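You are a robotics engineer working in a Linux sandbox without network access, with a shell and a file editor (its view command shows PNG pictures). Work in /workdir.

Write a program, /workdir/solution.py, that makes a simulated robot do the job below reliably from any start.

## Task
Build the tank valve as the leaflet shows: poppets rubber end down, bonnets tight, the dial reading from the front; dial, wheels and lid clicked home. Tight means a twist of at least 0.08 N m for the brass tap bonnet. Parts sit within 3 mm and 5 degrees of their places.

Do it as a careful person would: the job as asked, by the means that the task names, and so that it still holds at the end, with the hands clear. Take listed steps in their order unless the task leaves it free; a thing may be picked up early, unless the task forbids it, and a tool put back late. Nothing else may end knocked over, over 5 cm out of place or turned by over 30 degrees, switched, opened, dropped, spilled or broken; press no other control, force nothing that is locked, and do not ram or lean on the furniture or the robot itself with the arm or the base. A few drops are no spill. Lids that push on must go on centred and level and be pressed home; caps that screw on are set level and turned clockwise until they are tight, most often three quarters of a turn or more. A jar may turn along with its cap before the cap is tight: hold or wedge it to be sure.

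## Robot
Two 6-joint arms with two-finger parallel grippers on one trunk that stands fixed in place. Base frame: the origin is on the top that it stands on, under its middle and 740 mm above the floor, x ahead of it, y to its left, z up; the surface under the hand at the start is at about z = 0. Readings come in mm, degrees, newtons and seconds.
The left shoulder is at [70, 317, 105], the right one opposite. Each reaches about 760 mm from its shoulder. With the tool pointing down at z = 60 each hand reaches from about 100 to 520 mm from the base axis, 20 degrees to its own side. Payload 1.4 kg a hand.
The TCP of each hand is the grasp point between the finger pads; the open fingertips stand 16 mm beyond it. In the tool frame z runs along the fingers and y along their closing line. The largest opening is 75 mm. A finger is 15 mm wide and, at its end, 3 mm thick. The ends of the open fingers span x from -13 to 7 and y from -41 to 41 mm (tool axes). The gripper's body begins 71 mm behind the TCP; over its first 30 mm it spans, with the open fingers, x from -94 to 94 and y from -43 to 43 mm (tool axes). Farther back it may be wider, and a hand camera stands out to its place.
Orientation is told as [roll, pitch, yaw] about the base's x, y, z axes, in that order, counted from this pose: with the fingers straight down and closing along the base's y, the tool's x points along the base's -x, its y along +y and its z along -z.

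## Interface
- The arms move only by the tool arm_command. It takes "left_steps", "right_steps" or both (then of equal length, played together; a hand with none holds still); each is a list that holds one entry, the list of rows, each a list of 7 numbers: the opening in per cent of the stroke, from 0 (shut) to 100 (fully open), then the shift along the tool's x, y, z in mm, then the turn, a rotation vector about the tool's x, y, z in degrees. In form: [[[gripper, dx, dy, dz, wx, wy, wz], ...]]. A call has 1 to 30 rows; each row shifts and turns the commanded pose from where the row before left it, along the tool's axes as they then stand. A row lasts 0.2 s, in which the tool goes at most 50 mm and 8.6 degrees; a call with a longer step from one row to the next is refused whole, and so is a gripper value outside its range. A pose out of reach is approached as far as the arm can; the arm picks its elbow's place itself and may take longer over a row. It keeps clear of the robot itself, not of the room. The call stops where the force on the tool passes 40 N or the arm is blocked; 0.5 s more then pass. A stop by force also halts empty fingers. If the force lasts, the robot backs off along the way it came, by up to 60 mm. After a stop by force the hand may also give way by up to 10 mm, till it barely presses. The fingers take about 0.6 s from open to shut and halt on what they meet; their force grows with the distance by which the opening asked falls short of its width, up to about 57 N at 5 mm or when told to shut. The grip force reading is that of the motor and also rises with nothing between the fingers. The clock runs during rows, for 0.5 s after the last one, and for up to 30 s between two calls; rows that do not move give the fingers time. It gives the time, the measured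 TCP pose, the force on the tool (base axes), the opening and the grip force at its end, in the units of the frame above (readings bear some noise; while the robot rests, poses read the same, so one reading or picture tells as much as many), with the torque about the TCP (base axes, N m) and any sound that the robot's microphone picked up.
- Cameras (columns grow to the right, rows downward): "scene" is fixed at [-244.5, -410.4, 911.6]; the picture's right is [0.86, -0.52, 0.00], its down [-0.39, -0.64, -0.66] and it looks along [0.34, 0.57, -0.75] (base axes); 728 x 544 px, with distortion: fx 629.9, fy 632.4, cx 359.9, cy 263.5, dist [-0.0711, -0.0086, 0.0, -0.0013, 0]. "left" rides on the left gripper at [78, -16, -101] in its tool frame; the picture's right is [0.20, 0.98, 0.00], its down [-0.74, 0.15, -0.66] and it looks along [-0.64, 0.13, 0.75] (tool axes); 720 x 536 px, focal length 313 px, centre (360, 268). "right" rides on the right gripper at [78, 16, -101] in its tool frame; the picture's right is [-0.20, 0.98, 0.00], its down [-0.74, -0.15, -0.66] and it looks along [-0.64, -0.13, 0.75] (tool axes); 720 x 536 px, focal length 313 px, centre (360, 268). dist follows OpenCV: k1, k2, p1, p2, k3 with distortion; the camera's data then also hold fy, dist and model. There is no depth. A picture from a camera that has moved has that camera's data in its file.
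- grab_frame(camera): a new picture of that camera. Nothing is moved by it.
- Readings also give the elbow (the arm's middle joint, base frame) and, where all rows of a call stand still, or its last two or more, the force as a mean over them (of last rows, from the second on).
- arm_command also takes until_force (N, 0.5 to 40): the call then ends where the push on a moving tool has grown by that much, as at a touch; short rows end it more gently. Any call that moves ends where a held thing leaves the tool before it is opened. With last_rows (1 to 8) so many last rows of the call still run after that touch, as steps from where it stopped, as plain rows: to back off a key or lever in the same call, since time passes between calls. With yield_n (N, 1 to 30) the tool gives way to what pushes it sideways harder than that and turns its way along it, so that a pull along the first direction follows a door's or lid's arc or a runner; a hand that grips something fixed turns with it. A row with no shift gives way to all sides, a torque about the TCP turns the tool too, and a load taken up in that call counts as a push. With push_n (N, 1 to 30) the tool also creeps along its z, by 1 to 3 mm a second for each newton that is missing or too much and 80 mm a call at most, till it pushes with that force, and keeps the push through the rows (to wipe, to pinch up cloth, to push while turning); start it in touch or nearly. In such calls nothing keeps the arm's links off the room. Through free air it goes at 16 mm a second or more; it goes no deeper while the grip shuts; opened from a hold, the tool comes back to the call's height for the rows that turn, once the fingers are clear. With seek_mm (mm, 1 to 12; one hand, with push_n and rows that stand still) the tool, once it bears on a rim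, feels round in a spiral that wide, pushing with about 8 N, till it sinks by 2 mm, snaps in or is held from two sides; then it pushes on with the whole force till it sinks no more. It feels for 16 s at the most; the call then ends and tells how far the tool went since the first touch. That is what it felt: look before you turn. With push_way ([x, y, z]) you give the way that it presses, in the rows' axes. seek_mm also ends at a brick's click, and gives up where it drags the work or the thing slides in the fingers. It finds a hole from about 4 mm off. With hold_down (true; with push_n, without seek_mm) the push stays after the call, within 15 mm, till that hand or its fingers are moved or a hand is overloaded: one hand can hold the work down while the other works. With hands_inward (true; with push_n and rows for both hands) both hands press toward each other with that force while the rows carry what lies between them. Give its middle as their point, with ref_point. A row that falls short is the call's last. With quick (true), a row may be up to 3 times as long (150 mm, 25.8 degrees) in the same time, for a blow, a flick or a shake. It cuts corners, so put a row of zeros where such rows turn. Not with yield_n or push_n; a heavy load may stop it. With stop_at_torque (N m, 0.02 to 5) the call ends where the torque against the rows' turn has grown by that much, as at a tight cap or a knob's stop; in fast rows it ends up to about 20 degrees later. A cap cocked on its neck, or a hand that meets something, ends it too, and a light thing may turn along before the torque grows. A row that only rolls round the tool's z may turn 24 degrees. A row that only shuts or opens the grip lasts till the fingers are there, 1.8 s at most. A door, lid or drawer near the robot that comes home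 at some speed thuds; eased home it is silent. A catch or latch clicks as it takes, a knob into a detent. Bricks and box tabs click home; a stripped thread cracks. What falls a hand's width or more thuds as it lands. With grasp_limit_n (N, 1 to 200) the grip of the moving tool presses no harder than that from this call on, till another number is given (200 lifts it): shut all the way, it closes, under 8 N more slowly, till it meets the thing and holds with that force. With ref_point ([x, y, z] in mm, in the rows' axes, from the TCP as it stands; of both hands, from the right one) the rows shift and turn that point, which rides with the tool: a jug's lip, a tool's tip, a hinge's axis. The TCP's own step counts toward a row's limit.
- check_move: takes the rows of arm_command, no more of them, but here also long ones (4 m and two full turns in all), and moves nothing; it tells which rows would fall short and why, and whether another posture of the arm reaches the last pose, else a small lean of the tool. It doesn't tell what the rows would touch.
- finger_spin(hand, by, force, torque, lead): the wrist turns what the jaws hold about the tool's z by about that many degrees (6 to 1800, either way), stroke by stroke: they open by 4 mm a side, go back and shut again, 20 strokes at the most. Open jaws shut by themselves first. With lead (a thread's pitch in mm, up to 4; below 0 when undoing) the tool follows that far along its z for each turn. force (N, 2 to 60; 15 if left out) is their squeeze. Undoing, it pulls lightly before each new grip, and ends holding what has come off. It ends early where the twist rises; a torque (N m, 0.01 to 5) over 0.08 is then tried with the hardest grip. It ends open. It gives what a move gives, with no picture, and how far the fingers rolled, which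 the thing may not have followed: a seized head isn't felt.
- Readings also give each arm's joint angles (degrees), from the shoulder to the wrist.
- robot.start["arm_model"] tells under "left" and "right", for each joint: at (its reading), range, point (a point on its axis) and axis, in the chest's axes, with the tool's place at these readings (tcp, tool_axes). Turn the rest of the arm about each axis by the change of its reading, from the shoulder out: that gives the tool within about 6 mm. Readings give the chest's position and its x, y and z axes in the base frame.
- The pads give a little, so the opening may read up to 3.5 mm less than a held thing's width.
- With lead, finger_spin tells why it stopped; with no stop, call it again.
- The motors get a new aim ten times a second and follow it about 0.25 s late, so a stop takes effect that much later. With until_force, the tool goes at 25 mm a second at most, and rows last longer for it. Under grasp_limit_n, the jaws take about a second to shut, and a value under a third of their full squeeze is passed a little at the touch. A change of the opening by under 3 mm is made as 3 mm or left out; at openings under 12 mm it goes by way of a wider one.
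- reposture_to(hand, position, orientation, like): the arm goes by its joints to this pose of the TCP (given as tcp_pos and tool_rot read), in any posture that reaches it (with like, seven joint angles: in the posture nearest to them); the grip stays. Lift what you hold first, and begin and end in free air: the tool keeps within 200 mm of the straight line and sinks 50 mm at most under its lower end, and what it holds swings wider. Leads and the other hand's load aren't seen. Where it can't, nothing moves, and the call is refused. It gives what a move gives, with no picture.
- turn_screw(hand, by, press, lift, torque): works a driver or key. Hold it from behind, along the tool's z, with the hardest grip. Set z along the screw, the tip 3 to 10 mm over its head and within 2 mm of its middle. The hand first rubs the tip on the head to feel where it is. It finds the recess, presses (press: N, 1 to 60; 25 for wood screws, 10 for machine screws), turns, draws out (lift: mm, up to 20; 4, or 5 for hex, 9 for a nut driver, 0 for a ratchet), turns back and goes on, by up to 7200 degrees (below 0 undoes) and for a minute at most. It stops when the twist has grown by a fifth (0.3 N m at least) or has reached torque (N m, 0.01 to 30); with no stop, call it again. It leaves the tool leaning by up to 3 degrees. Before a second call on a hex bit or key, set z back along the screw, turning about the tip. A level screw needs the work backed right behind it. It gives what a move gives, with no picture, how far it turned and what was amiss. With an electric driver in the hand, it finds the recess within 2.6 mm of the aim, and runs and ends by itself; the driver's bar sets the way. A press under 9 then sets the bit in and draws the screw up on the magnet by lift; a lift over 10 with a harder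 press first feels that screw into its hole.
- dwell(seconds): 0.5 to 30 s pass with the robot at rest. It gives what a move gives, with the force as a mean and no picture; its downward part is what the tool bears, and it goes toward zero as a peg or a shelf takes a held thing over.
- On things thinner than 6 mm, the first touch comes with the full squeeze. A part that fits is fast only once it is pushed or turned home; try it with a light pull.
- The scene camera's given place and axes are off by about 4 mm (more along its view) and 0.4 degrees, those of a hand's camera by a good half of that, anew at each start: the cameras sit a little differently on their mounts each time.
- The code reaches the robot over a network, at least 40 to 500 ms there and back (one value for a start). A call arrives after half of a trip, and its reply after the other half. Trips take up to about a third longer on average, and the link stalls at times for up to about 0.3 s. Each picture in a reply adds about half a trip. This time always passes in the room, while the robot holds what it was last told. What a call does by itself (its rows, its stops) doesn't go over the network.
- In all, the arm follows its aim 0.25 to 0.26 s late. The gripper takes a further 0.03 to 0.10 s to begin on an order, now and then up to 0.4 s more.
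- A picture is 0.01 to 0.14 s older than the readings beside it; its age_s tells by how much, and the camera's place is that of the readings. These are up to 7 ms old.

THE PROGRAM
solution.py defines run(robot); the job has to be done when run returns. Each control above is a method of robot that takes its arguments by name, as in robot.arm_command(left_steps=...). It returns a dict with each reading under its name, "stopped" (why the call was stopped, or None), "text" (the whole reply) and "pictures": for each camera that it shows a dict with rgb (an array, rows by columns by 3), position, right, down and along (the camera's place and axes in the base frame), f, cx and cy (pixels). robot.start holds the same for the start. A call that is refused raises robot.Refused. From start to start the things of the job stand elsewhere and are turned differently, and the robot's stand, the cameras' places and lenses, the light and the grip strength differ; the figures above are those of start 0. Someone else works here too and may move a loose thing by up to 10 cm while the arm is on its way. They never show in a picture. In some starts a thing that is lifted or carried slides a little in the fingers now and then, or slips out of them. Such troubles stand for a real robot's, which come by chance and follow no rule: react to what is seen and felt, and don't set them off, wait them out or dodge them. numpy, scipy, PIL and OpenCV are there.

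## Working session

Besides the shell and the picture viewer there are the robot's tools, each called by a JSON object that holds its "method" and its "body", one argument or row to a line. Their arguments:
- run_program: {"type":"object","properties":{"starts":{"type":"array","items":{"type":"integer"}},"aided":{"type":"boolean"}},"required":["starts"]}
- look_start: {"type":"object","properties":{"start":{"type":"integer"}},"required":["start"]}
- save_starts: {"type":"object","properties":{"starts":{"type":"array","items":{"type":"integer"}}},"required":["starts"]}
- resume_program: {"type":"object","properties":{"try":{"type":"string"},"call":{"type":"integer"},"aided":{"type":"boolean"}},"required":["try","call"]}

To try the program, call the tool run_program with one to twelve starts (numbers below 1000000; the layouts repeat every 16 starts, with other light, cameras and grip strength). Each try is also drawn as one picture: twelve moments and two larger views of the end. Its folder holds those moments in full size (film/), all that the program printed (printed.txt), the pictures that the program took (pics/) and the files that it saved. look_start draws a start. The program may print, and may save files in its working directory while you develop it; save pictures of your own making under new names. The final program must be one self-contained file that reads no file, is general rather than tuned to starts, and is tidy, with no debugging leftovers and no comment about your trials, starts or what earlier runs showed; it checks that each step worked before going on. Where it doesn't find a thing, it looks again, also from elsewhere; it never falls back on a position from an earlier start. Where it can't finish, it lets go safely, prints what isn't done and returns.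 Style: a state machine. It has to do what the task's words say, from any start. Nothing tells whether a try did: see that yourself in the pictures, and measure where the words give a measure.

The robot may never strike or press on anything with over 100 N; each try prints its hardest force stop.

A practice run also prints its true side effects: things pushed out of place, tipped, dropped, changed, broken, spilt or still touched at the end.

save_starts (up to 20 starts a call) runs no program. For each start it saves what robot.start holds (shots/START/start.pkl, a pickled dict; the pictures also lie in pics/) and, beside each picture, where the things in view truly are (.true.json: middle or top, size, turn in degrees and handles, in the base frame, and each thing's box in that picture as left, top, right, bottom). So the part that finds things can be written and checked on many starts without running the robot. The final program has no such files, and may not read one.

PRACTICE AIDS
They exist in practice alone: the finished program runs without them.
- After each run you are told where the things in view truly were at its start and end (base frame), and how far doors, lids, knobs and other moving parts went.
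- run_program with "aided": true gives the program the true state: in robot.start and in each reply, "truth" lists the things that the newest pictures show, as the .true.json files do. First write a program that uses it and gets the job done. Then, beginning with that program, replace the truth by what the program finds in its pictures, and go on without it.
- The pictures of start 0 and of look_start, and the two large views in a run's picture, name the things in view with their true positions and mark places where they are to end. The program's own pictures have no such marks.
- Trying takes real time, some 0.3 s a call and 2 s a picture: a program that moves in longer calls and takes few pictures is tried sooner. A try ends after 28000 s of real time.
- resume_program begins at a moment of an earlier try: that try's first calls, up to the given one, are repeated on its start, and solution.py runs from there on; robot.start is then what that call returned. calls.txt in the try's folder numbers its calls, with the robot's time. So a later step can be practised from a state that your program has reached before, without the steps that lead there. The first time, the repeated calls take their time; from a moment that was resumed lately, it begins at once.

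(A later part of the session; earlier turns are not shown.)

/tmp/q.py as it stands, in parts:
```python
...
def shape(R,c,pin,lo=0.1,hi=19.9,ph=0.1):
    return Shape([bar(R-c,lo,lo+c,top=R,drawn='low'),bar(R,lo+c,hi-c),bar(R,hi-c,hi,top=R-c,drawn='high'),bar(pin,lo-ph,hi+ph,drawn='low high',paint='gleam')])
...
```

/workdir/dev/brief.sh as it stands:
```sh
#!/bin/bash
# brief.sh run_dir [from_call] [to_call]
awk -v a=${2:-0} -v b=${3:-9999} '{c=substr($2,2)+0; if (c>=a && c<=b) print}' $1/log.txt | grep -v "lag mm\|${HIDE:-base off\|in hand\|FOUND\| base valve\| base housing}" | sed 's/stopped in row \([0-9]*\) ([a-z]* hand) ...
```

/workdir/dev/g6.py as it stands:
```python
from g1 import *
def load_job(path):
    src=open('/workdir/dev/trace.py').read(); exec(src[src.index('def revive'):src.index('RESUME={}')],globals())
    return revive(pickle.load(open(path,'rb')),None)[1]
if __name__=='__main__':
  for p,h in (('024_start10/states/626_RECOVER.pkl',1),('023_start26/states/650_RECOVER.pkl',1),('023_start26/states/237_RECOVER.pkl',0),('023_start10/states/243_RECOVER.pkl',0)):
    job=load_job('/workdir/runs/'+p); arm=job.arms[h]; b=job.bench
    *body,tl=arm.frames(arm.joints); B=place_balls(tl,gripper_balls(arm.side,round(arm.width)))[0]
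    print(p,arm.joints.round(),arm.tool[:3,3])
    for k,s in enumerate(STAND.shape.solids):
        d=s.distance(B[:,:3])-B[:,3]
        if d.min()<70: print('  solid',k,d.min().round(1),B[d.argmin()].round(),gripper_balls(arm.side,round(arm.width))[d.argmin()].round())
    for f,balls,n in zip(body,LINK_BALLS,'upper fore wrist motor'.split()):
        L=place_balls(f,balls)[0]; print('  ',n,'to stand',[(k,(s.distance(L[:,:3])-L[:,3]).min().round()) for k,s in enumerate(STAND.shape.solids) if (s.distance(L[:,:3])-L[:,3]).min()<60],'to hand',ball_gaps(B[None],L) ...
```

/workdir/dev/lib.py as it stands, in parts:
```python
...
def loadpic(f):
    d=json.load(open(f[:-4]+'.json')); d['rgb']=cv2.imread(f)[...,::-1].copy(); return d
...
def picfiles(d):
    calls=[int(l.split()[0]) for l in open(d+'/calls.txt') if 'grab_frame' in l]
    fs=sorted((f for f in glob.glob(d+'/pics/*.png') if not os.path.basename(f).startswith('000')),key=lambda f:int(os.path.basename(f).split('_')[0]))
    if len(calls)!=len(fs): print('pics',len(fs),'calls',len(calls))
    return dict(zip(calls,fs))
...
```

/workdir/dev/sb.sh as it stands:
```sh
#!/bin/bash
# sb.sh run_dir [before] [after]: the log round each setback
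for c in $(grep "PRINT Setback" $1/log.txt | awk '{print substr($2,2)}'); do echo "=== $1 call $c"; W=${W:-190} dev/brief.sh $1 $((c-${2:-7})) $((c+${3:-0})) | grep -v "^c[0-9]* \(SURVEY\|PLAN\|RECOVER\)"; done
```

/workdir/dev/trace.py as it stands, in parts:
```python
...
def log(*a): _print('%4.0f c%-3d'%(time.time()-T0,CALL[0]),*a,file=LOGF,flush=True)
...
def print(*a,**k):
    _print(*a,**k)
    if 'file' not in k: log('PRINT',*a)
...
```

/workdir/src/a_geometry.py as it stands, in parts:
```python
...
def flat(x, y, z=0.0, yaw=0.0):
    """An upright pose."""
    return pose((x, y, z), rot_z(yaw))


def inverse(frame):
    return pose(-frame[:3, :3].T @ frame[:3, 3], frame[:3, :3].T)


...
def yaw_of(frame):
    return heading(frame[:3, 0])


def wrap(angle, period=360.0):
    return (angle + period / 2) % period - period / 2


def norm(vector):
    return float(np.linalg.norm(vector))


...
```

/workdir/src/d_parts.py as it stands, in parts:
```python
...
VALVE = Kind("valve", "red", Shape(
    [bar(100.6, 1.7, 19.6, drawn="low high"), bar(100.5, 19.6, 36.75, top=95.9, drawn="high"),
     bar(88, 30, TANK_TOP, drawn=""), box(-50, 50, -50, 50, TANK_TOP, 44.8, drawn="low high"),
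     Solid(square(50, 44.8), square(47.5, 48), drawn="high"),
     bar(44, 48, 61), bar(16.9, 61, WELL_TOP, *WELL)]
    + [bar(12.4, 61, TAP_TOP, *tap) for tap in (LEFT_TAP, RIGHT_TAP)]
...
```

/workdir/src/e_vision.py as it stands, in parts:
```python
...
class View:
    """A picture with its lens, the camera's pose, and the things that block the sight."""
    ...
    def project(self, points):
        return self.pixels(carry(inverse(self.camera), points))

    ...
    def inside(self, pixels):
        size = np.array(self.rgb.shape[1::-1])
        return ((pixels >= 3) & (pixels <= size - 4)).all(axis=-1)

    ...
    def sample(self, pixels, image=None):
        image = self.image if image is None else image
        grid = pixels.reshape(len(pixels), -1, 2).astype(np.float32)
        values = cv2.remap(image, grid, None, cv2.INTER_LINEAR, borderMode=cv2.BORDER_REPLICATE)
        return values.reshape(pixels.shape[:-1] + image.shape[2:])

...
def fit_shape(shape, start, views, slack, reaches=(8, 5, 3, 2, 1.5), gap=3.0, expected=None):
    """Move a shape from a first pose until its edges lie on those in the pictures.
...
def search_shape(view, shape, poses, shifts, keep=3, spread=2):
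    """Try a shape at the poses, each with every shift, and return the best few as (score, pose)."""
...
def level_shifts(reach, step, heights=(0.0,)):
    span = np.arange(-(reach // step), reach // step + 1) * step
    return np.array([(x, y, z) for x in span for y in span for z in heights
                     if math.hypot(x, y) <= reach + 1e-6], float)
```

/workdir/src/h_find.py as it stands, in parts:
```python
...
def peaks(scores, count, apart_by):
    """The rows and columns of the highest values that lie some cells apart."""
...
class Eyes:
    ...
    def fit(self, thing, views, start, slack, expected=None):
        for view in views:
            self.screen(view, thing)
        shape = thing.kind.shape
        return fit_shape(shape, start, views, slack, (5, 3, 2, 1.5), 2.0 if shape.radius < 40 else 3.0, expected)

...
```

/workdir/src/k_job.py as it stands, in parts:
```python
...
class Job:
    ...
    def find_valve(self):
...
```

```bash
cd /workdir; grep -l BUG runs/035*/log.txt; grep -n "valve q\|PRINT\|FIND_VALVE\|CALIBRATE" runs/035_start206/log.txt | head -60; ls runs/035_start206/pics | head -30
```

```text
1:   0 c0   FIND_VALVE
8:   9 c7      valve q 0.44 [ 291.  -141.7   -1.2    0.9    1.6 -154.5]
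9:  10 c7      valve q 0.43 [ 297.6 -148.4   -5.9    0.8   -0.2  101.7]
10:  12 c8      valve q 0.00 [0. 0. 0. 0. 0. 0.]
11:  14 c9      valve q 0.43 [ 878.  -369.9    7.9    1.     1.1   78.2]
12:  14 c9   PRINT Setback: the valve is not to be seen
14:  14 c9   FIND_VALVE
21:  20 c14     valve q 0.44 [ 291.  -141.7   -1.2    0.9    1.6 -154.5]
22:  22 c14     valve q 0.43 [ 292.8 -145.7   -3.5    0.4   -0.1  111.1]
23:  24 c15     valve q 0.44 [ 738.9 -293.8   10.3    1.7   -2.4  152. ]
24:  26 c16     valve q 0.41 [ 916.4 -181.2    1.7    1.    -0.2   88.2]
25:  26 c16  PRINT Setback: the valve is not to be seen
27:  26 c16  FIND_VALVE
34:  32 c21     valve q 0.44 [ 291.  -141.7   -1.2    0.9    1.6 -154.5]
35:  34 c21     valve q 0.46 [ 274.9 -136.5    2.7   -1.2    1.7 -155.5]
36:  36 c22     valve q 0.36 [ 868.3 -162.3    3.8    0.6    1.5  153.5]
37:  37 c23     valve q 0.33 [ 60.9 742.1   7.2   1.1  -0.8 -87.7]
38:  37 c23  PRINT Setback: the valve is not to be seen
40:  37 c23  FIND_VALVE
47:  43 c28     valve q 0.44 [ 291.  -141.7   -1.2    0.9    1.6 -154.5]
48:  43 c28     valve q 0.45 [ 297.3 -148.7   -5.5    0.5    0.1  109.8]
49:  45 c29     valve q 0.00 [0. 0. 0. 0. 0. 0.]
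50:  46 c30     valve q 0.44 [ 865.  -370.6    3.8    3.3   -1.2   76.6]
51:  46 c30  PRINT Setback: the valve is not to be seen
53:  46 c30  FIND_VALVE
60:  50 c35     valve q 0.44 [ 291.  -141.7   -1.2    0.9    1.6 -154.5]
61:  52 c35     valve q 0.43 [ 297.5 -148.4   -6.2    1.    -0.1  101.5]
62:  55 c36     valve q 0.41 [ 747.4 -304.1    5.3   -2.3    0.5  152.2]
63:  56 c37     valve q 0.38 [ 922.3 -183.6   -0.7    1.    -1.1   90.1]
64:  56 c37  PRINT Setback: the valve is not to be seen
66:  56 c37  FIND_VALVE
73:  63 c42     valve q 0.44 [ 291.  -141.7   -1.2    0.9    1.6 -154.5]
74:  66 c42     valve q 0.45 [ 290.3 -141.6   -0.8    0.2    1.3 -157.2]
75:  68 c43     valve q 0.34 [ 850.7 -297.5   -2.4    0.2   -4.5   43.9]
76:  71 c44     valve q 0.34 [ 61.2 744.1   4.3  -0.1  -0.6 -88.4]
77:  71 c44  PRINT Setback: the valve is not to be seen
79:  71 c44  FIND_VALVE
86:  81 c49     valve q 0.44 [ 291.  -141.7   -1.2    0.9    1.6 -154.5]
87:  85 c49     valve q 0.74 [ 317.4 -196.2   -1.2   -0.1   -0.2   -0.2]
88:  97 c49  CALIBRATE
206: 353 c117    base valve q0.85 1037 at [ 316.4 -200.9   39.1] tilt 0.1 yaw 0.1
213: 356 c119    base valve q0.85 1119 at [ 316.2 -200.7   39.2] tilt 0.2 yaw 0.2
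230: 360 c126    base valve q0.86 1099 at [ 315.6 -200.7   39.1] tilt 0.1 yaw 0.0
245: 365 c133    base valve q0.85 1027 at [ 316.1 -200.9   39.1] tilt 0.1 yaw 0.1
279: 395 c146    base valve q0.84 889 at [ 315.7 -199.4   38.3] tilt 0.1 yaw 0.2
286: 399 c148    base valve q0.85 953 at [ 315.5 -199.    38.6] tilt 0.3 yaw 0.2
301: 403 c154    base valve q0.85 964 at [ 314.9 -199.    38.4] tilt 0.2 yaw 0.3
316: 410 c161    base valve q0.83 944 at [ 315.5 -199.5   38.8] tilt 0.2 yaw 0.3
346: 425 c172    base valve q0.84 989 at [ 315.9 -200.1   38.8] tilt 0.2 yaw 0.1
353: 427 c174    base valve q0.87 1016 at [ 315.8 -199.8   38.7] tilt 0.2 yaw 0.1
370: 431 c181    base valve q0.88 1102 at [ 315.4 -199.2   38.6] tilt 0.2 yaw 0.3
381: 434 c185    base valve q0.85 933 at [ 315.9 -199.7   38.9] tilt 0.2 yaw 0.0
389: 439 c188    base valve q0.85 927 at [ 316.3 -200.3   38.9] tilt 0.2 yaw 0.1
524: 519 c256    base valve q0.84 1011 at [ 315.8 -199.9   38.8] tilt 0.2 yaw -0.0
610: 570 c294    base valve q0.85 688 at [ 314.5 -199.7   38.3] tilt 0.2 yaw 0.2
619: 573 c297    base valve q0.87 747 at [ 314.3 -199.2   38.4] tilt 0.2 yaw 0.1
636: 577 c304    base valve q0.87 755 at [ 314.3 -199.9   37.9] tilt 0.1 yaw 0.1
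641: 577 c305    base valve q0.86 755 at [ 314.3 -199.9   37.9] tilt 0.1 yaw 0.1
648: 579 c307    base valve q0.86 683 at [ 314.7 -200.4   38.5] tilt 0.3 yaw -0.0
655: 580 c309    base valve q0.87 759 at [ 314.8 -200.6   38.3] tilt 0.2 yaw -0.1
000_left.json
000_left.png
000_right.json
000_right.png
000_scene.json
000_scene.png
001_left.json
001_left.png
004_right.json
004_right.png
008_scene.json
008_scene.png
009_left.json
009_left.png
010_right.json
010_right.png
017_scene.json
017_scene.png
018_left.json
018_left.png
019_right.json
019_right.png
026_scene.json
026_scene.png
027_left.json
027_left.png
028_right.json
028_right.png
035_scene.json
035_scene.png
```

```bash
cd /workdir; dev/sb.sh runs/035_start205 9 1 | cut -c1-200 | head -80
```

```text
=== runs/035_start205 call 209
c200 check bonnet q0.74 257 at [328.8 28.5 89.1] tilt 1.3 yaw -0.3
c200 off [-0.2 1.3 1. 1.3 -0.2 0. ] likeness fast True
c200 MOVE right bonnet left cost 105.3 from [160.6 356.7 10.9] tilt 30/30 w 32 bite 3 RELAY [180. 196.2 10.9] tilt 90>90
c200 APPROACH
c201 arm l 17 t448 tcp [261.7, 360.4, 131.1] F [1.3, 0.5, 0.0] w 54.0
c202 arm l 17 t452 tcp [142.7, 373.2, 64.4] F [-0.2, 0.9, -0.1] w 54.0
c203 dwe l 0 {'seconds': 0.5} t453 tcp [142.7, 373.2, 64.4] F [0.2, -0.1, 0.5] w 54.0
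c204 confirm bonnet True at [162.4 355.9 11.2] tilt 90 yaw -157 doubt 0.9 scores [0.65, 0.65, 0.65, 0.42]
c204 GRASP
c205 arm l 2 t454 tcp [143.3, 374.0, 59.3] F [-1.1, 1.0, 1.2] w 54.0 left hand out of reach, approached as far as the arm can: row 1 (row 1: the arm would meet the robot's body; short by 5.0
c206 arm l 9 u12 t455 tcp [143.3, 373.7, 58.9] F [0.0, 0.6, 0.3] w 54.0 left hand out of reach, approached as far as the arm can: row 1 (row 1: the arm would meet the robot's body; short by 
c207 arm l 3 t456 tcp [143.3, 373.6, 58.9] F [0.3, 0.5, 0.7] w 54.0 left hand out of reach, approached as far as the arm can: row 1 (row 1: the arm would meet the robot's body; short by 13.0
c208 arm l 3 t457 tcp [143.3, 373.6, 58.9] F [0.0, 0.6, 0.5] w 54.0 left hand out of reach, approached as far as the arm can: row 1 (row 1: the arm would meet the robot's body; short by 14.0
c209 arm l 3 t457 tcp [143.3, 373.6, 58.8] F [-0.7, -0.6, 0.8] w 54.0 left hand out of reach, approached as far as the arm can: row 1 (row 1: the arm would meet the robot's body; short by 14
c209 PRINT Setback: the fingers did not get down to the bonnet
c210 arm l 3 t459 tcp [143.4, 372.9, 58.6] F [-0.4, 1.1, -0.2] w 62.9
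=== runs/035_start205 call 219
c210 arm l 3 t459 tcp [143.4, 372.9, 58.6] F [-0.4, 1.1, -0.2] w 62.9
c211 arm l 4 t460 tcp [144.2, 373.2, 87.9] F [-0.3, -0.8, -0.7] w 62.9
c211 MOVE right bonnet left cost 116.5 from [162.4 355.9 11.2] tilt 30/30 w 32 bite 3 RELAY [180. 196.2 10.9] tilt 90>90
c211 APPROACH
c212 arm l 15 t464 tcp [145.1, 373.0, 64.7] F [-0.2, 0.3, 1.0] w 54.0
c213 dwe l 0 {'seconds': 0.5} t466 tcp [145.1, 373.0, 64.7] F [0.0, 0.9, 0.8] w 54.0
c214 confirm bonnet True at [162. 355.9 11.3] tilt 90 yaw -153 doubt 0.9 scores [0.63, 0.63, 0.62, 0.46]
c214 GRASP
c215 arm l 2 t467 tcp [144.6, 372.8, 54.8] F [0.5, 0.7, 0.3] w 54.0 left hand out of reach, approached as far as the arm can: row 2 (row 2: the arm would meet the robot's body; short by 11.0
c216 arm l 8 u12 t468 tcp [144.6, 372.8, 54.8] F [-0.7, -0.6, 1.0] w 54.0 left hand out of reach, approached as far as the arm can: row 1 (row 1: the arm would meet the robot's body; short b
c217 arm l 3 t469 tcp [144.6, 372.7, 54.8] F [0.3, -1.3, -0.2] w 54.0 left hand out of reach, approached as far as the arm can: row 1 (row 1: the arm would meet the robot's body; short by 12
c218 arm l 3 t469 tcp [144.6, 372.7, 54.8] F [0.6, -0.6, 0.5] w 54.0 left hand out of reach, approached as far as the arm can: row 1 (row 1: the arm would meet the robot's body; short by 12.
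c219 arm l 3 t470 tcp [144.6, 372.7, 54.8] F [0.0, -1.4, 0.7] w 54.0 left hand out of reach, approached as far as the arm can: row 1 (row 1: the arm would meet the robot's body; short by 12.
c219 PRINT Setback: the fingers did not get down to the bonnet
c220 arm l 3 t471 tcp [144.4, 372.5, 54.4] F [-0.1, -0.1, 0.8] w 62.9
=== runs/035_start205 call 233
c224 arm l 9 t480 tcp [141.7, 415.7, 91.7] F [-0.6, 0.8, -0.3] w 15.1
c225 dwe l 0 {'seconds': 0.5} t482 tcp [141.7, 415.7, 91.7] F [-0.3, -1.1, 0.8] w 15.1
c226 confirm bonnet True at [162.5 355.1 11.5] tilt 91 yaw -152 doubt 1.0 scores [0.73, 0.72, 0.72, 0.54]
c227 arm l 9 t485 tcp [145.5, 373.0, 63.4] F [-0.2, -0.3, 0.7] w 54.0
c228 dwe l 0 {'seconds': 0.5} t486 tcp [145.4, 373.0, 63.4] F [-0.1, -0.1, 0.3] w 54.0
c228 GRASP
c229 arm l 2 t487 tcp [146.3, 373.0, 51.4] F [-0.1, 0.2, 0.5] w 54.0 left hand out of reach, approached as far as the arm can: row 2 (row 2: the arm would meet the robot's body; short by 7.0
c230 arm l 7 u12 t488 tcp [146.3, 373.0, 51.4] F [0.0, 0.5, 0.9] w 54.0 left hand out of reach, approached as far as the arm can: row 1 (row 1: the arm would meet the robot's body; short by 
c231 arm l 3 t488 tcp [146.3, 373.0, 51.4] F [-1.1, -0.4, -0.1] w 54.0 left hand out of reach, approached as far as the arm can: row 1 (row 1: the arm would meet the robot's body; short by 1
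c232 arm l 3 t489 tcp [146.3, 373.0, 51.4] F [-0.4, -0.4, 0.2] w 54.0 left hand out of reach, approached as far as the arm can: row 1 (row 1: the arm would meet the robot's body; short by 11
c233 arm l 3 t490 tcp [146.3, 372.9, 51.4] F [-0.3, -1.0, -0.2] w 54.0 left hand out of reach, approached as far as the arm can: row 1 (row 1: the arm would meet the robot's body; short by 1
c233 PRINT Setback: the fingers did not get down to the bonnet
c234 arm l 3 t491 tcp [146.0, 373.0, 51.4] F [-0.2, 0.4, -0.2] w 62.9
=== runs/035_start205 call 464
c455 view 455 leads [] missing []
c455 MOVE housing right cost 11.6 from [ 215.6 -292.2 37.6] tilt 30/30 w 3 bite 8 final
c455 APPROACH
c456 arm r 17 t942 tcp [268.9, -326.1, 111.0] F [0.7, -0.7, 0.1] w 24.8
c457 dwe r 0 {'seconds': 0.5} t943 tcp [268.9, -326.1, 111.0] F [-0.4, 1.0, -0.3] w 24.8
c458 confirm housing True at [ 217. -292. 37.3] tilt 0 yaw -32 doubt 1.4 scores [0.42, 0.41, 0.38, 0.29]
c458 GRASP
c459 arm r 2 t945 tcp [272.4, -326.5, 89.5] F [1.4, 0.3, -0.3] w 24.8
c460 arm r 5 u12 t946 tcp [273.7, -327.0, 65.3] F [0.2, -0.5, 0.7] w 24.8
c461 arm r 1 t947 tcp [271.8, -326.1, 65.1] F [0.7, 0.1, 0.1] w 24.8
c462 arm r 3 {'grasp_limit_n': 57.0} t949 tcp [272.0, -326.2, 65.1] F [-0.2, -1.1, 0.9] w 2.7
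c463 arm r 5 t950 tcp [273.6, -326.2, 109.5] F [0.2, -0.7, -2.1] w 2.2
c464 load housing q0.46 742 at [ 217. -294. 71.6] tilt 7.2 yaw -32.6
c464 PRINT Setback: the housing has slid in the fingers
c464 CARRY
c465 arm r 20 t956 tcp [302.1, -384.4, 116.3] F [-0.3, -0.1, -0.7] w 2.2
```

```bash
cd /workdir; cat > dev/fv1.py <<'E'
from g1 import *
d='/workdir/runs/035_start206'; P=picfiles(d)
f=sorted(glob.glob(d+'/pics/*scene.png'))[1]
view=View(loadpic(f))
cell=8
grid = np.stack(np.meshgrid(np.arange(-200, 900, cell), np.arange(-900, 900, cell), [35.0]), -1)[:, :, 0]
pixels = view.project(grid)
red, green, blue = np.moveaxis(np.log(view.sample(pixels) + 5), -1, 0)
redness = np.clip((red - green - 1.5 * np.abs(green - blue - 0.1)) / 0.5, 0, 1) * view.inside(pixels)
offsets = np.arange(-16, 17) * cell
radius = np.hypot(*np.meshgrid(offsets, offsets))
kernel = 1.0 * ((radius > 60) & (radius < 100)) - 0.7 * ((radius > 108) & (radius < 128))
S=cv2.filter2D(redness.astype(np.float32), -1, kernel)
print([(grid[s],S[s]) for s in peaks(S,4,15)])
a=cv2.resize((np.dstack([redness]*3)*255).astype(np.uint8).transpose(1,0,2)[::-1,::-1].copy(),None,fx=3.9,fy=3.9,interpolation=0)
im=np.zeros((544,728+a.shape[1],3),np.uint8); im[:,:728]=view.rgb; im[:a.shape[0],728:]=a[:544]
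cv2.imwrite('/workdir/v/a.png',im[...,::-1])
E
cd dev; grep -n "def loadpic" -A8 g1.py; OMP_NUM_THREADS=1 python3 fv1.py
```

```text
[(array([ 272., -116.,   35.]), np.float32(161.86566)), (array([384., -68.,  35.]), np.float32(68.79163)), (array([208., -12.,  35.]), np.float32(64.16362)), (array([ 336., -220.,   35.]), np.float32(63.957123))]
```

View /workdir/v/a.png

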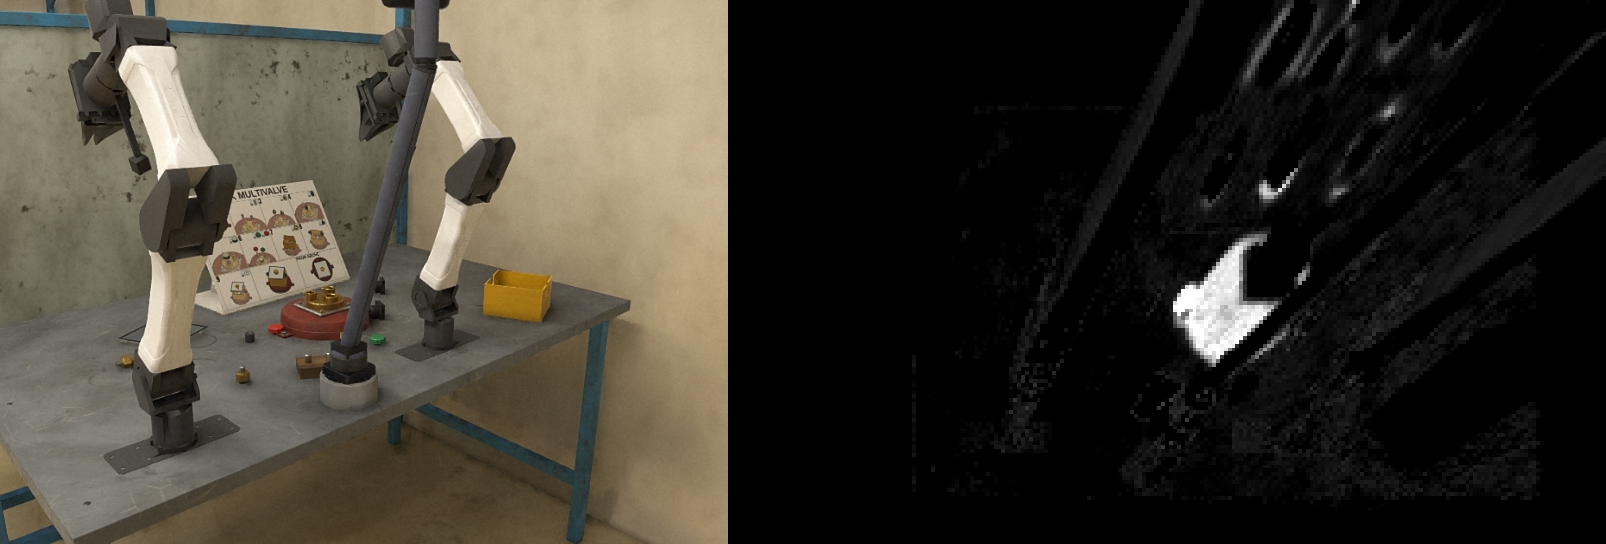

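```bash
cd /workdir; python3 - <<'E'
import cv2,numpy as np,glob
F=sorted(glob.glob('runs/035_start206/pics/*.png'))
F=[f for f in F if 'scene' not in f and 8<int(f.split('/')[-1][:3])<30]
print(F)
im=[cv2.resize(cv2.imread(f),(480,357)) for f in F[:6]]
cv2.imwrite('v/a.png',np.vstack([np.hstack(im[0::2]),np.hstack(im[1::2])]))
E
grep -n "PARKED\|^HOME" src/*.py; ls shots | wc -l; ls shots | head -100 | tr '\n' ' '; cat dev/g1.py | head -30; sed -n '/def vantages/,/^$/p;/def travel/,/^$/p' src/g_bench.py
```

```text
['runs/035_start206/pics/009_left.png', 'runs/035_start206/pics/010_right.png', 'runs/035_start206/pics/018_left.png', 'runs/035_start206/pics/019_right.png', 'runs/035_start206/pics/027_left.png', 'runs/035_start206/pics/028_right.png']
src/c_robot.py:9:HOME = np.array([0.0, 25, 73, 82, 90, 0])
src/g_bench.py:5:PARKED = np.array([0.0, -20, 58, 80, 90, 0])
src/g_bench.py:117:        *others, other_tool = other.frames(PARKED if alone else other.joints)
src/g_bench.py:145:            routes.append([first, first + (PARKED - first) * fold, last + (PARKED - last) * fold, last, goal])
src/g_bench.py:151:        lowest, highest = np.min([start, goal, PARKED], axis=0) - 15, np.max([start, goal, PARKED], axis=0) + 15
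src/k_job.py:49:        if np.abs(arm.joints - PARKED).max() > 8:
src/k_job.py:50:            self.bench.travel(arm, PARKED)
src/k_job.py:85:            self.bench.travel(arm, PARKED + (35 * (self.setbacks % 3), 0, 0, 0, 0, 0))
22
0 1 10 1001 1002 11 12 13 14 15 16 17 2 26 3 4 42 5 6 7 8 9 from lib import *
from multiprocessing import Pool
K={k.name:k for k in list(KINDS.values())+[VALVE,STAND]}
def setup(st):
    r=FakeRobot(st); arms=[Arm(r,'left'),Arm(r,'right')]; b=Bench(arms)
    for a in arms: a.joints=PARKED.copy(); a.sightings=[0]*7
    b.things+=[Thing(K[n],p,K[n] in (VALVE,LEAFLET)) for n,p in pickle.load(open('/workdir/dev/layouts.pkl','rb'))[st] if K[n] is not STAND]; b.valve=b.things[1]
    b.ground=[t.pose[:2,3] for t in b.things[2:] if t.kind is not LEAFLET]
    return b
def describe(step,m):
    tp=m.start@m.grip.tool; tq=m.goal@m.grip.tool
    return f'  {step.title:16s} {m.thing.kind.name[:7]} {m.arm.name:5s} cost {m.cost:5.1f} from {m.thing.pose[:2,3].round()} tilt {angle_between(tp[:3,2],-UP):.0f}/{angle_between(tq[:3,2],-UP):.0f} w {m.grip.width} bite {m.grip.bite} {"" if m.final else "RELAY "+str(m.goal[:3,3].round())+" %.0f>%.0f"%(angle_between(m.start[:3,2],UP),angle_between(m.goal[:3,2],UP))}'
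def do_step(b,P,step,out,only=None):
    """returns the number of moves, 0 if none"""
    for k in range(8):
        th=[only] if only else b.find(step.kind)
        t=time.time(); m=step.kind is HOUSING and not only and P.rescue(step,LEAFLET_STEPS[9:]) or P.plan(step,th)
        if m is None: out.append(f'  {step.title}: NO PLAN {[to_step(x.pose) for x in th]} {time.time()-t:.1f}s'); break
        if not m.final or m.cost>15 or time.time()-t>3 or only: out.append(describe(step,m)+f' {time.time()-t:.1f}s')
        m.thing.pose=m.goal
        if m.final: m.thing.seated=True; m.thing.pose=step.seat(b.base(step).pose,step.home,m.goal); return k+1
    th[0].pose=step.seat(b.base(step).pose,step.home); th[0].seated=True; return 0
def go(st):
    b=setup(st); P=Planner(b); out=[f'== {st} valve {to_step(b.valve.pose)}']
    for step in LEAFLET_STEPS: do_step(b,P,step,out)
    return '\n'.join(out)
if __name__=='__main__':
    with Pool(2) as p:
        for o in p.imap(go,[int(a) for a in sys.argv[1:]] or range(16)): print(o)
    def travel(self, arm, goal):
        def short_by():
            step = to_step(inverse(arm.tool) @ arm.frames(goal)[-1][0])
            return max(norm(step[:3]), 2 * norm(step[3:]))

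    def vantages(self, arm, target, distances, count=1500, room=25.0, alone=False):
        """Rows of joint angles from which the camera looks down on a point, past the fingers."""
        draw = functools.partial(self.dice.uniform, size=count)
        bearing = heading(target - foot(arm.side)[:3, 3])
        tools = (hinges(2, bearing + draw(-30, 30)) @ hinges(1, -draw(-15, 85))
                 @ hinges(0, draw(-40, 40)) @ hinges(2, draw(-115, 115)) @ pose(rotation=DOWNWARD))
        rays = unit(np.c_[draw(-0.15, 0.15), draw(-0.5, -0.38), np.ones(count)])
        spots = carry(arm.mount, rays * draw(*distances)[:, None])
        tools[:, :3, 3] = target - np.einsum("nij,nj->ni", tools[:, :3, :3], spots)
        joints = arm.joints_for(tools)
        steep = unit((tools @ arm.mount)[:, :3, 3] - target)[:, 2] > 0.55
        joints = joints[steep & (joint_room(joints) > 6) & (joints[:, 2] > BENT_ELBOW)][:120]
        if not len(joints):
            return joints
        gap, height = self.room(arm, joints, max(arm.width, arm.opening), alone=alone)
        return joints[(gap > room) & (height > self.unseen_height + room)]
```

View /workdir/v/a.png

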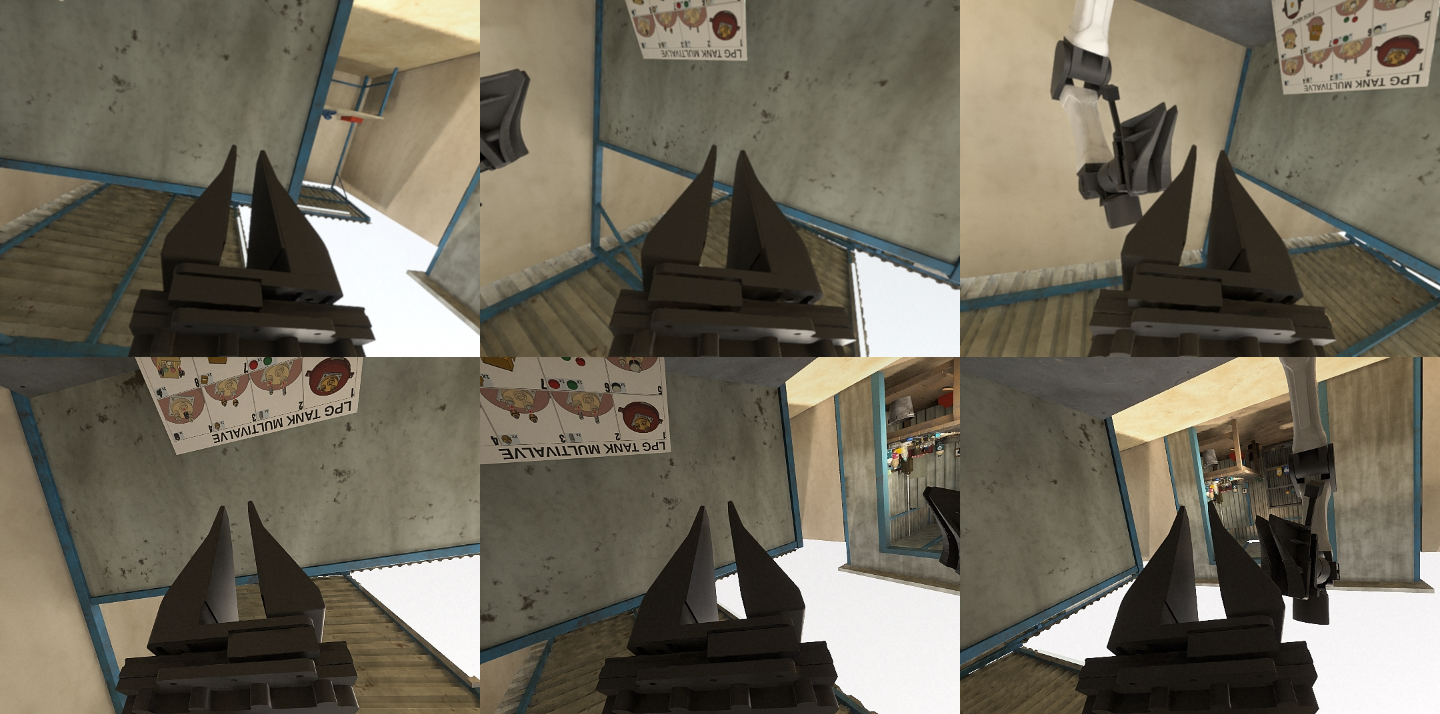

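```bash
cd /workdir; sed -n 1,60p src/c_robot.py; sed -n 1,30p src/g_bench.py; sed -n '/def unseen_height/,/^$/p' src/g_bench.py; grep -n "def picfiles" -A8 dev/*.py | head -24; grep -h "valve q" runs/0{25,27,29,31,32,35}_*/log.txt | awk '{print $5}' | sort | uniq -c | tr '\n' ';'
```

```text
# --------------------------------------------------------------------------------------
# The robot's build. side is +1 for the right arm and -1 for the left one. Joint angles are
# rows of six; most functions take many rows at once.
# --------------------------------------------------------------------------------------

JOINT_LOW = np.array([-148.0, -88, 17, -88, 2, -118])
JOINT_HIGH = np.array([173.0, 118, 175, 88, 178, 118])
BENT_ELBOW = 40.0       # the straighter the elbow is than this, the more its friction reads as a force
HOME = np.array([0.0, 25, 73, 82, 90, 0])
UPPER_ARM, FOREARM, FOREARM_RISE, WRIST_LINK = 264.0, 245.0, 60.0, 74.0
SHOULDER = np.array([20.0, 0.0, 105.0])
WRIST_TO_TOOL = pose(rotation=rot_y(90)) @ pose((44.0, 0.0, 166.3))
STROKE = 75.0

# Sections of a finger: z in the tool's frame, x of its back edge, and its thickness.
FINGER = np.array([(16, -7, 3), (-12, -28, 8), (-35, -52, 17), (-55, -75, 25.5), (-71, -92, 26)])
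FINGER_FRONT = 6.5
# The edges of the right hand's shut fingers that its camera sees: outer outline, inner back edge.
FINGER_EDGES = {
    -1: ([(6.28, -2.64, 13.12), (6.31, -6.54, -11.27), (6.37, -22.6, -50.12), (5.44, -23.43, -68.53)],
         [(-6.78, 0.66, 14.82), (-50.16, -2.11, -33.59)]),
    1: ([(5.59, 3.99, 12.46), (6.43, 8.01, -13.4), (6.26, 25.44, -54.92), (6.3, 25.35, -62.9)],
        [(1.79, -0.97, 11.15), (-65.59, 3.54, -44.4)])}


def hinges(axis, angles):
    """Poses that turn about one of the axes."""
    angles = np.radians(angles)
    frames = np.tile(np.eye(4), (len(angles), 1, 1))
    i, j = (axis + 1) % 3, (axis + 2) % 3
    frames[:, i, i] = frames[:, j, j] = np.cos(angles)
    frames[:, j, i] = np.sin(angles)
    frames[:, i, j] = -frames[:, j, i]
    return frames


def foot(side):
    return pose((60.0, -300.0 * side, 0.0))


def links(side, joints):
    """The poses of upper arm, forearm, wrist link, roll motor and tool."""
    q = np.atleast_2d(joints).T
    upper = foot(side) @ hinges(2, side * q[0]) @ pose(SHOULDER) @ hinges(1, q[1])
    fore = upper @ pose((0, 0, UPPER_ARM)) @ hinges(1, q[2] - 90)
    wrist = fore @ pose((FOREARM, 0, FOREARM_RISE)) @ hinges(1, q[3])
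    motor = wrist @ pose((WRIST_LINK, 0, 0)) @ hinges(2, side * (90 - q[4]))
    return upper, fore, wrist, motor, motor @ hinges(0, side * q[5]) @ WRIST_TO_TOOL


def solve_joints(side, tools):
    """The joint angles that give the tool's poses; NaN where the arm is too short."""
    wrist = inverse(foot(side)) @ np.reshape(tools, (-1, 4, 4)) @ inverse(WRIST_TO_TOOL)
    swing = np.degrees(np.arctan2(wrist[:, 1, 3], wrist[:, 0, 3]))
    m = pose(-SHOULDER) @ hinges(2, -swing) @ wrist
    pitch = np.arctan2(-m[:, 2, 0], m[:, 0, 0])
    out, up = m[:, 0, 3] - WRIST_LINK * np.cos(pitch), m[:, 2, 3] + WRIST_LINK * np.sin(pitch)
    span, lower = np.hypot(out, up), math.hypot(FOREARM, FOREARM_RISE)
    with np.errstate(invalid="ignore"):
        lean = np.arctan2(out, up) - np.arccos((UPPER_ARM ** 2 + span ** 2 - lower ** 2)
# --------------------------------------------------------------------------------------
# What stands on the bench, and ways for the arms that keep clear of it.
# --------------------------------------------------------------------------------------

PARKED = np.array([0.0, -20, 58, 80, 90, 0])
TALLEST_PART, SMALL_PART = 80.0, 45.0
BENCH_LOW, BENCH_HIGH = (-380.0, -770.0), (440.0, 680.0)    # from the valve; walls are behind and to the right
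FAR = 60.0      # gaps wider than this are not told apart


def ball_gaps(balls, others):
    """For each row of balls, the least gap to the others (one set, or a set for each row)."""
    spans = np.linalg.norm(balls[:, :, None, :3] - others[..., None, :, :3], axis=-1)
    return (spans - balls[:, :, None, 3] - others[..., None, :, 3]).min(axis=(1, 2))


class Bench:
    def __init__(self, arms):
        self.arms = arms
        self.things = [Thing(STAND, np.eye(4), seated=True)]
        self.valve = None
        self.ground = []        # places where things have stood
        self.dice = np.random.default_rng(0)

    def find(self, kind, seated=False):
        return [thing for thing in self.things if thing.kind is kind and thing.seated == seated]

    def missing(self):
        return [kind for kind, count in LOOSE_THINGS.items()
                if sum(thing.kind is kind for thing in self.things) < count]
    def unseen_height(self):
        """Up to here things may stand that are not known."""
        return TALLEST_PART if HOUSING in self.missing() else SMALL_PART

dev/lib.py:62:def picfiles(d):
dev/lib.py-63-    calls=[int(l.split()[0]) for l in open(d+'/calls.txt') if 'grab_frame' in l]
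dev/lib.py-64-    fs=sorted((f for f in glob.glob(d+'/pics/*.png') if not os.path.basename(f).startswith('000')),key=lambda f:int(os.path.basename(f).split('_')[0]))
dev/lib.py-65-    if len(calls)!=len(fs): print('pics',len(fs),'calls',len(calls))
dev/lib.py-66-    return dict(zip(calls,fs))
dev/lib.py-67-def logged_view(d,call):
dev/lib.py-68-    x=[x for x in pickle.load(open(d+'/fits.pkl','rb'))['fits'] if x['call']==call][0]
dev/lib.py-69-    v=View(loadpic(picfiles(d)[call])); v.camera=x['camera']; v.hand=[(gripper_shape(round(x['width'])),inverse(x['mount']),1.5)]
dev/lib.py-70-    return v
      2 0.00;      1 0.24;      1 0.28;      2 0.29;      2 0.31;      1 0.33;      2 0.34;      1 0.35;      1 0.36;      2 0.37;      2 0.38;      2 0.40;      2 0.41;      1 0.42;      5 0.43;     12 0.44;      3 0.45;      1 0.46;      1 0.47;      2 0.48;      3 0.49;      2 0.50;      1 0.51;      4 0.52;      1 0.53;      1 0.54;      1 0.55;      1 0.59;      2 0.60;      1 0.62;      1 0.63;      2 0.64;      1 0.65;      1 0.66;      1 0.68;      2 0.71;      2 0.73;      3 0.74;      2 0.75;      3 0.76;      5 0.77;     12 0.78;      8 0.79;     17 0.80;     12 0.81;     16 0.82;      4 0.83;      2 0.84;      4 0.85;      4 0.86;      3 0.88;      1 q0.16;      2 q0.24;      2 q0.25;      1 q0.26;      1 q0.27;      2 q0.28;      2 q0.29;      1 q0.30;      1 q0.33;      3 q0.34;      2 q0.35;      2 q0.37;      3 q0.38;      2 q0.39;      2 q0.40;      2 q0.41;      1 q0.45;      2 q0.46;      1 q0.47;      6 q0.48;      3 q0.49;      5 q0.50;      2 q0.51;      1 q0.52;      3 q0.53;      4 q0.54;      1 q0.55;      3 q0.57;      1 q0.59;      1 q0.61;      1 q0.62;      1 q0.66;      6 q0.67;     13 q0.68;     15 q0.69;     17 q0.70;     24 q0.71;     25 q0.72;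     46 q0.73;     36 q0.74;     61 q0.75;     84 q0.76;     92 q0.77;    105 q0.78;    172 q0.79;    200 q0.80;    210 q0.81;    234 q0.82;    275 q0.83;    308 q0.84;    296 q0.85;    258 q0.86;    169 q0.87;    179 q0.88;    139 q0.89;     72 q0.90;     37 q0.91;     23 q0.92;      1 q0.93;      1 q0.96;      1 q0.99;
```

```bash
cd /workdir; cat > dev/fv2.py <<'E'
from g6 import *
def spots(view,n):
    cell = 8
    grid = np.stack(np.meshgrid(np.arange(-200, 900, cell), np.arange(-900, 900, cell), [35.0]), -1)[:, :, 0]
    pixels = view.project(grid)
    red, green, blue = np.moveaxis(np.log(view.sample(pixels) + 5), -1, 0)
    redness = np.clip((red - green - 1.5 * np.abs(green - blue - 0.1)) / 0.5, 0, 1) * view.inside(pixels)
    offsets = np.arange(-16, 17) * cell
    radius = np.hypot(*np.meshgrid(offsets, offsets))
    kernel = 1.0 * ((radius > 60) & (radius < 100)) - 0.7 * ((radius > 108) & (radius < 128))
    return [grid[s] for s in peaks(cv2.filter2D(redness.astype(np.float32), -1, kernel), n, 15)]
def wide(view, leeway=(12, 12, 8, 1, 1, 6)):
    fits=[]
    for spot in spots(view,2):
        for around in level_shifts(100,50):
            poses = [flat(*(spot+around)[:2], 0, yaw) for yaw in range(0, 360, 10)]
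            fits+=search_shape(view, VALVE.shape, poses, level_shifts(36, 3), keep=3, spread=1)
    fits.sort(key=lambda f:-f[0])
    return max((fit_shape(VALVE.shape, start, [view], leeway, (3, 2, 1.5), 2.0) for _,start in fits[:16]),key=lambda f:f.quality)
def one(d):
    S=sorted(glob.glob(d+'/states/*PLAN.pkl'))
    if not S: return []
    try: true=load_job(S[0]).bench.valve.pose
    except Exception as e: return []
    out=[]
    for f in sorted(glob.glob(d+'/pics/*scene.png'))[:2]:
        v=View(loadpic(f)); t=time.time(); a=find_valve(v); t1=time.time()-t
        err=lambda fit:(round(norm((fit.pose-true)[:2,3])),round(abs(wrap(yaw_of(inverse(true)@fit.pose)))))
        b=wide(v) if a.quality<0.68 else a
        out.append((d.split('/')[-1],f.split('/')[-1][:3],round(a.quality,2),err(a),round(b.quality,2),err(b),round(norm((spots(v,1)[0]-true[:3,3])[:2])),round(t1,1),round(time.time()-t-t1,1)))
    return out
if __name__=='__main__':
    D=sorted(sum([glob.glob('/workdir/runs/%s_start*'%r) for r in sys.argv[1:]],[]))
    with Pool(2) as p: R=sum(p.map(one,D,1),[])
    print(len(R))
    for r in R:
        if r[2]<0.68 or r[3][0]>12 or r[3][1]>5: print(*r)
E
cd dev; time OMP_NUM_THREADS=1 timeout 570 python3 fv2.py 025 027 029 031 032 035
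```

```text
144
025_start138 000 0.65 (3, 0) 0.65 (3, 0) 4 1.2 9.6
025_start138 006 0.44 (525, 127) 0.46 (448, 29) 9 0.9 8.9
025_start143 000 0.49 (653, 162) 0.5 (670, 178) 628 1.0 9.2
025_start145 000 0.86 (13, 0) 0.86 (13, 0) 13 1.0 0.0
025_start145 006 0.86 (13, 0) 0.86 (13, 0) 13 1.0 0.0
025_start146 006 0.44 (8, 0) 0.42 (8, 38) 20 1.1 10.2
025_start147 006 0.64 (5, 4) 0.76 (9, 0) 33 1.0 9.1
025_start150 006 0.5 (7, 1) 0.5 (7, 1) 13 1.4 8.6
027_start154 006 0.51 (6, 0) 0.51 (6, 0) 5 0.8 10.8
027_start155 000 0.55 (7, 0) 0.55 (7, 0) 13 1.0 9.0
027_start156 006 0.29 (40, 45) 0.3 (83, 155) 14 0.8 7.6
027_start157 006 0.42 (551, 51) 0.44 (552, 150) 532 1.0 8.0
027_start162 006 0.44 (649, 56) 0.45 (661, 149) 626 0.8 8.4
027_start163 006 0.34 (8, 92) 0.35 (8, 91) 30 0.7 8.0
027_start164 000 0.54 (6, 0) 0.54 (6, 0) 9 0.9 8.7
027_start164 006 0.49 (7, 89) 0.49 (7, 89) 9 0.8 8.4
027_start165 000 0.61 (6, 1) 0.61 (6, 1) 9 1.2 9.7
029_start166 000 0.5 (11, 0) 0.5 (11, 0) 20 1.2 9.6
029_start167 000 0.52 (5, 0) 0.52 (5, 0) 4 0.9 8.9
029_start167 008 0.48 (6, 1) 0.48 (6, 1) 10 0.9 8.8
029_start168 000 0.77 (15, 0) 0.77 (15, 0) 18 1.0 0.0
029_start168 009 0.78 (15, 0) 0.78 (15, 0) 18 0.9 0.0
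029_start169 009 0.28 (13, 63) 0.29 (105, 22) 7 0.9 9.6
029_start171 008 0.29 (5, 54) 0.29 (5, 54) 13 0.8 9.5
029_start172 000 0.59 (13, 0) 0.59 (13, 0) 19 1.0 10.6
029_start172 009 0.75 (14, 0) 0.75 (14, 0) 8 1.1 0.0
029_start173 009 0.37 (5, 1) 0.3 (8, 99) 6 1.2 9.8
029_start176 000 0.46 (23, 2) 0.48 (581, 143) 25 0.9 8.3
029_start176 009 0.81 (19, 1) 0.81 (19, 1) 19 0.7 0.0
031_start179 000 0.38 (5, 98) 0.38 (5, 98) 7 0.9 9.4
031_start180 000 0.45 (8, 3) 0.45 (8, 3) 16 1.3 9.1
031_start181 000 0.64 (4, 1) 0.64 (4, 1) 10 1.1 9.4
031_start182 000 0.52 (9, 0) 0.52 (9, 0) 14 0.9 8.4
031_start184 000 0.51 (14, 52) 0.51 (14, 52) 23 0.8 8.7
031_start184 008 0.81 (14, 0) 0.81 (14, 0) 23 0.9 0.0
031_start185 008 0.31 (147, 8) 0.37 (254, 20) 148 1.0 9.5
031_start189 009 0.4 (535, 9) 0.43 (557, 147) 550 1.0 8.0
032_start192 000 0.78 (15, 0) 0.78 (15, 0) 20 1.1 0.0
032_start192 008 0.8 (14, 0) 0.8 (14, 0) 20 0.9 0.0
032_start196 000 0.37 (3, 102) 0.4 (236, 80) 4 0.9 8.2
032_start198 000 0.53 (12, 1) 0.53 (12, 1) 13 1.0 8.0
032_start200 000 0.66 (9, 0) 0.66 (9, 0) 13 0.9 8.9
032_start200 009 0.62 (7, 0) 0.62 (7, 0) 13 1.0 9.8
035_start203 009 0.24 (147, 149) 0.28 (225, 122) 149 1.1 10.2
035_start204 009 0.6 (12, 1) 0.61 (12, 1) 41 0.8 9.0
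035_start205 008 0.48 (566, 177) 0.48 (571, 178) 551 0.9 8.4
035_start206 000 0.44 (64, 155) 0.74 (4, 0) 95 0.9 8.3
035_start206 008 0.43 (55, 102) 0.74 (4, 0) 95 0.7 7.8
035_start208 000 0.43 (613, 61) 0.44 (567, 49) 577 0.8 7.0
035_start210 009 0.31 (109, 79) 0.35 (4, 0) 113 1.0 9.6
035_start211 000 0.49 (10, 1) 0.49 (10, 1) 10 1.0 9.3
035_start212 000 0.4 (62, 67) 0.48 (27, 178) 77 1.2 7.8
035_start212 008 0.64 (22, 1) 0.64 (24, 0) 74 1.1 8.6
035_start213 000 0.49 (1, 1) 0.49 (1, 1) 3 0.9 9.3
real	4m42.784s
user	8m45.320s
sys	0m2.891s
```

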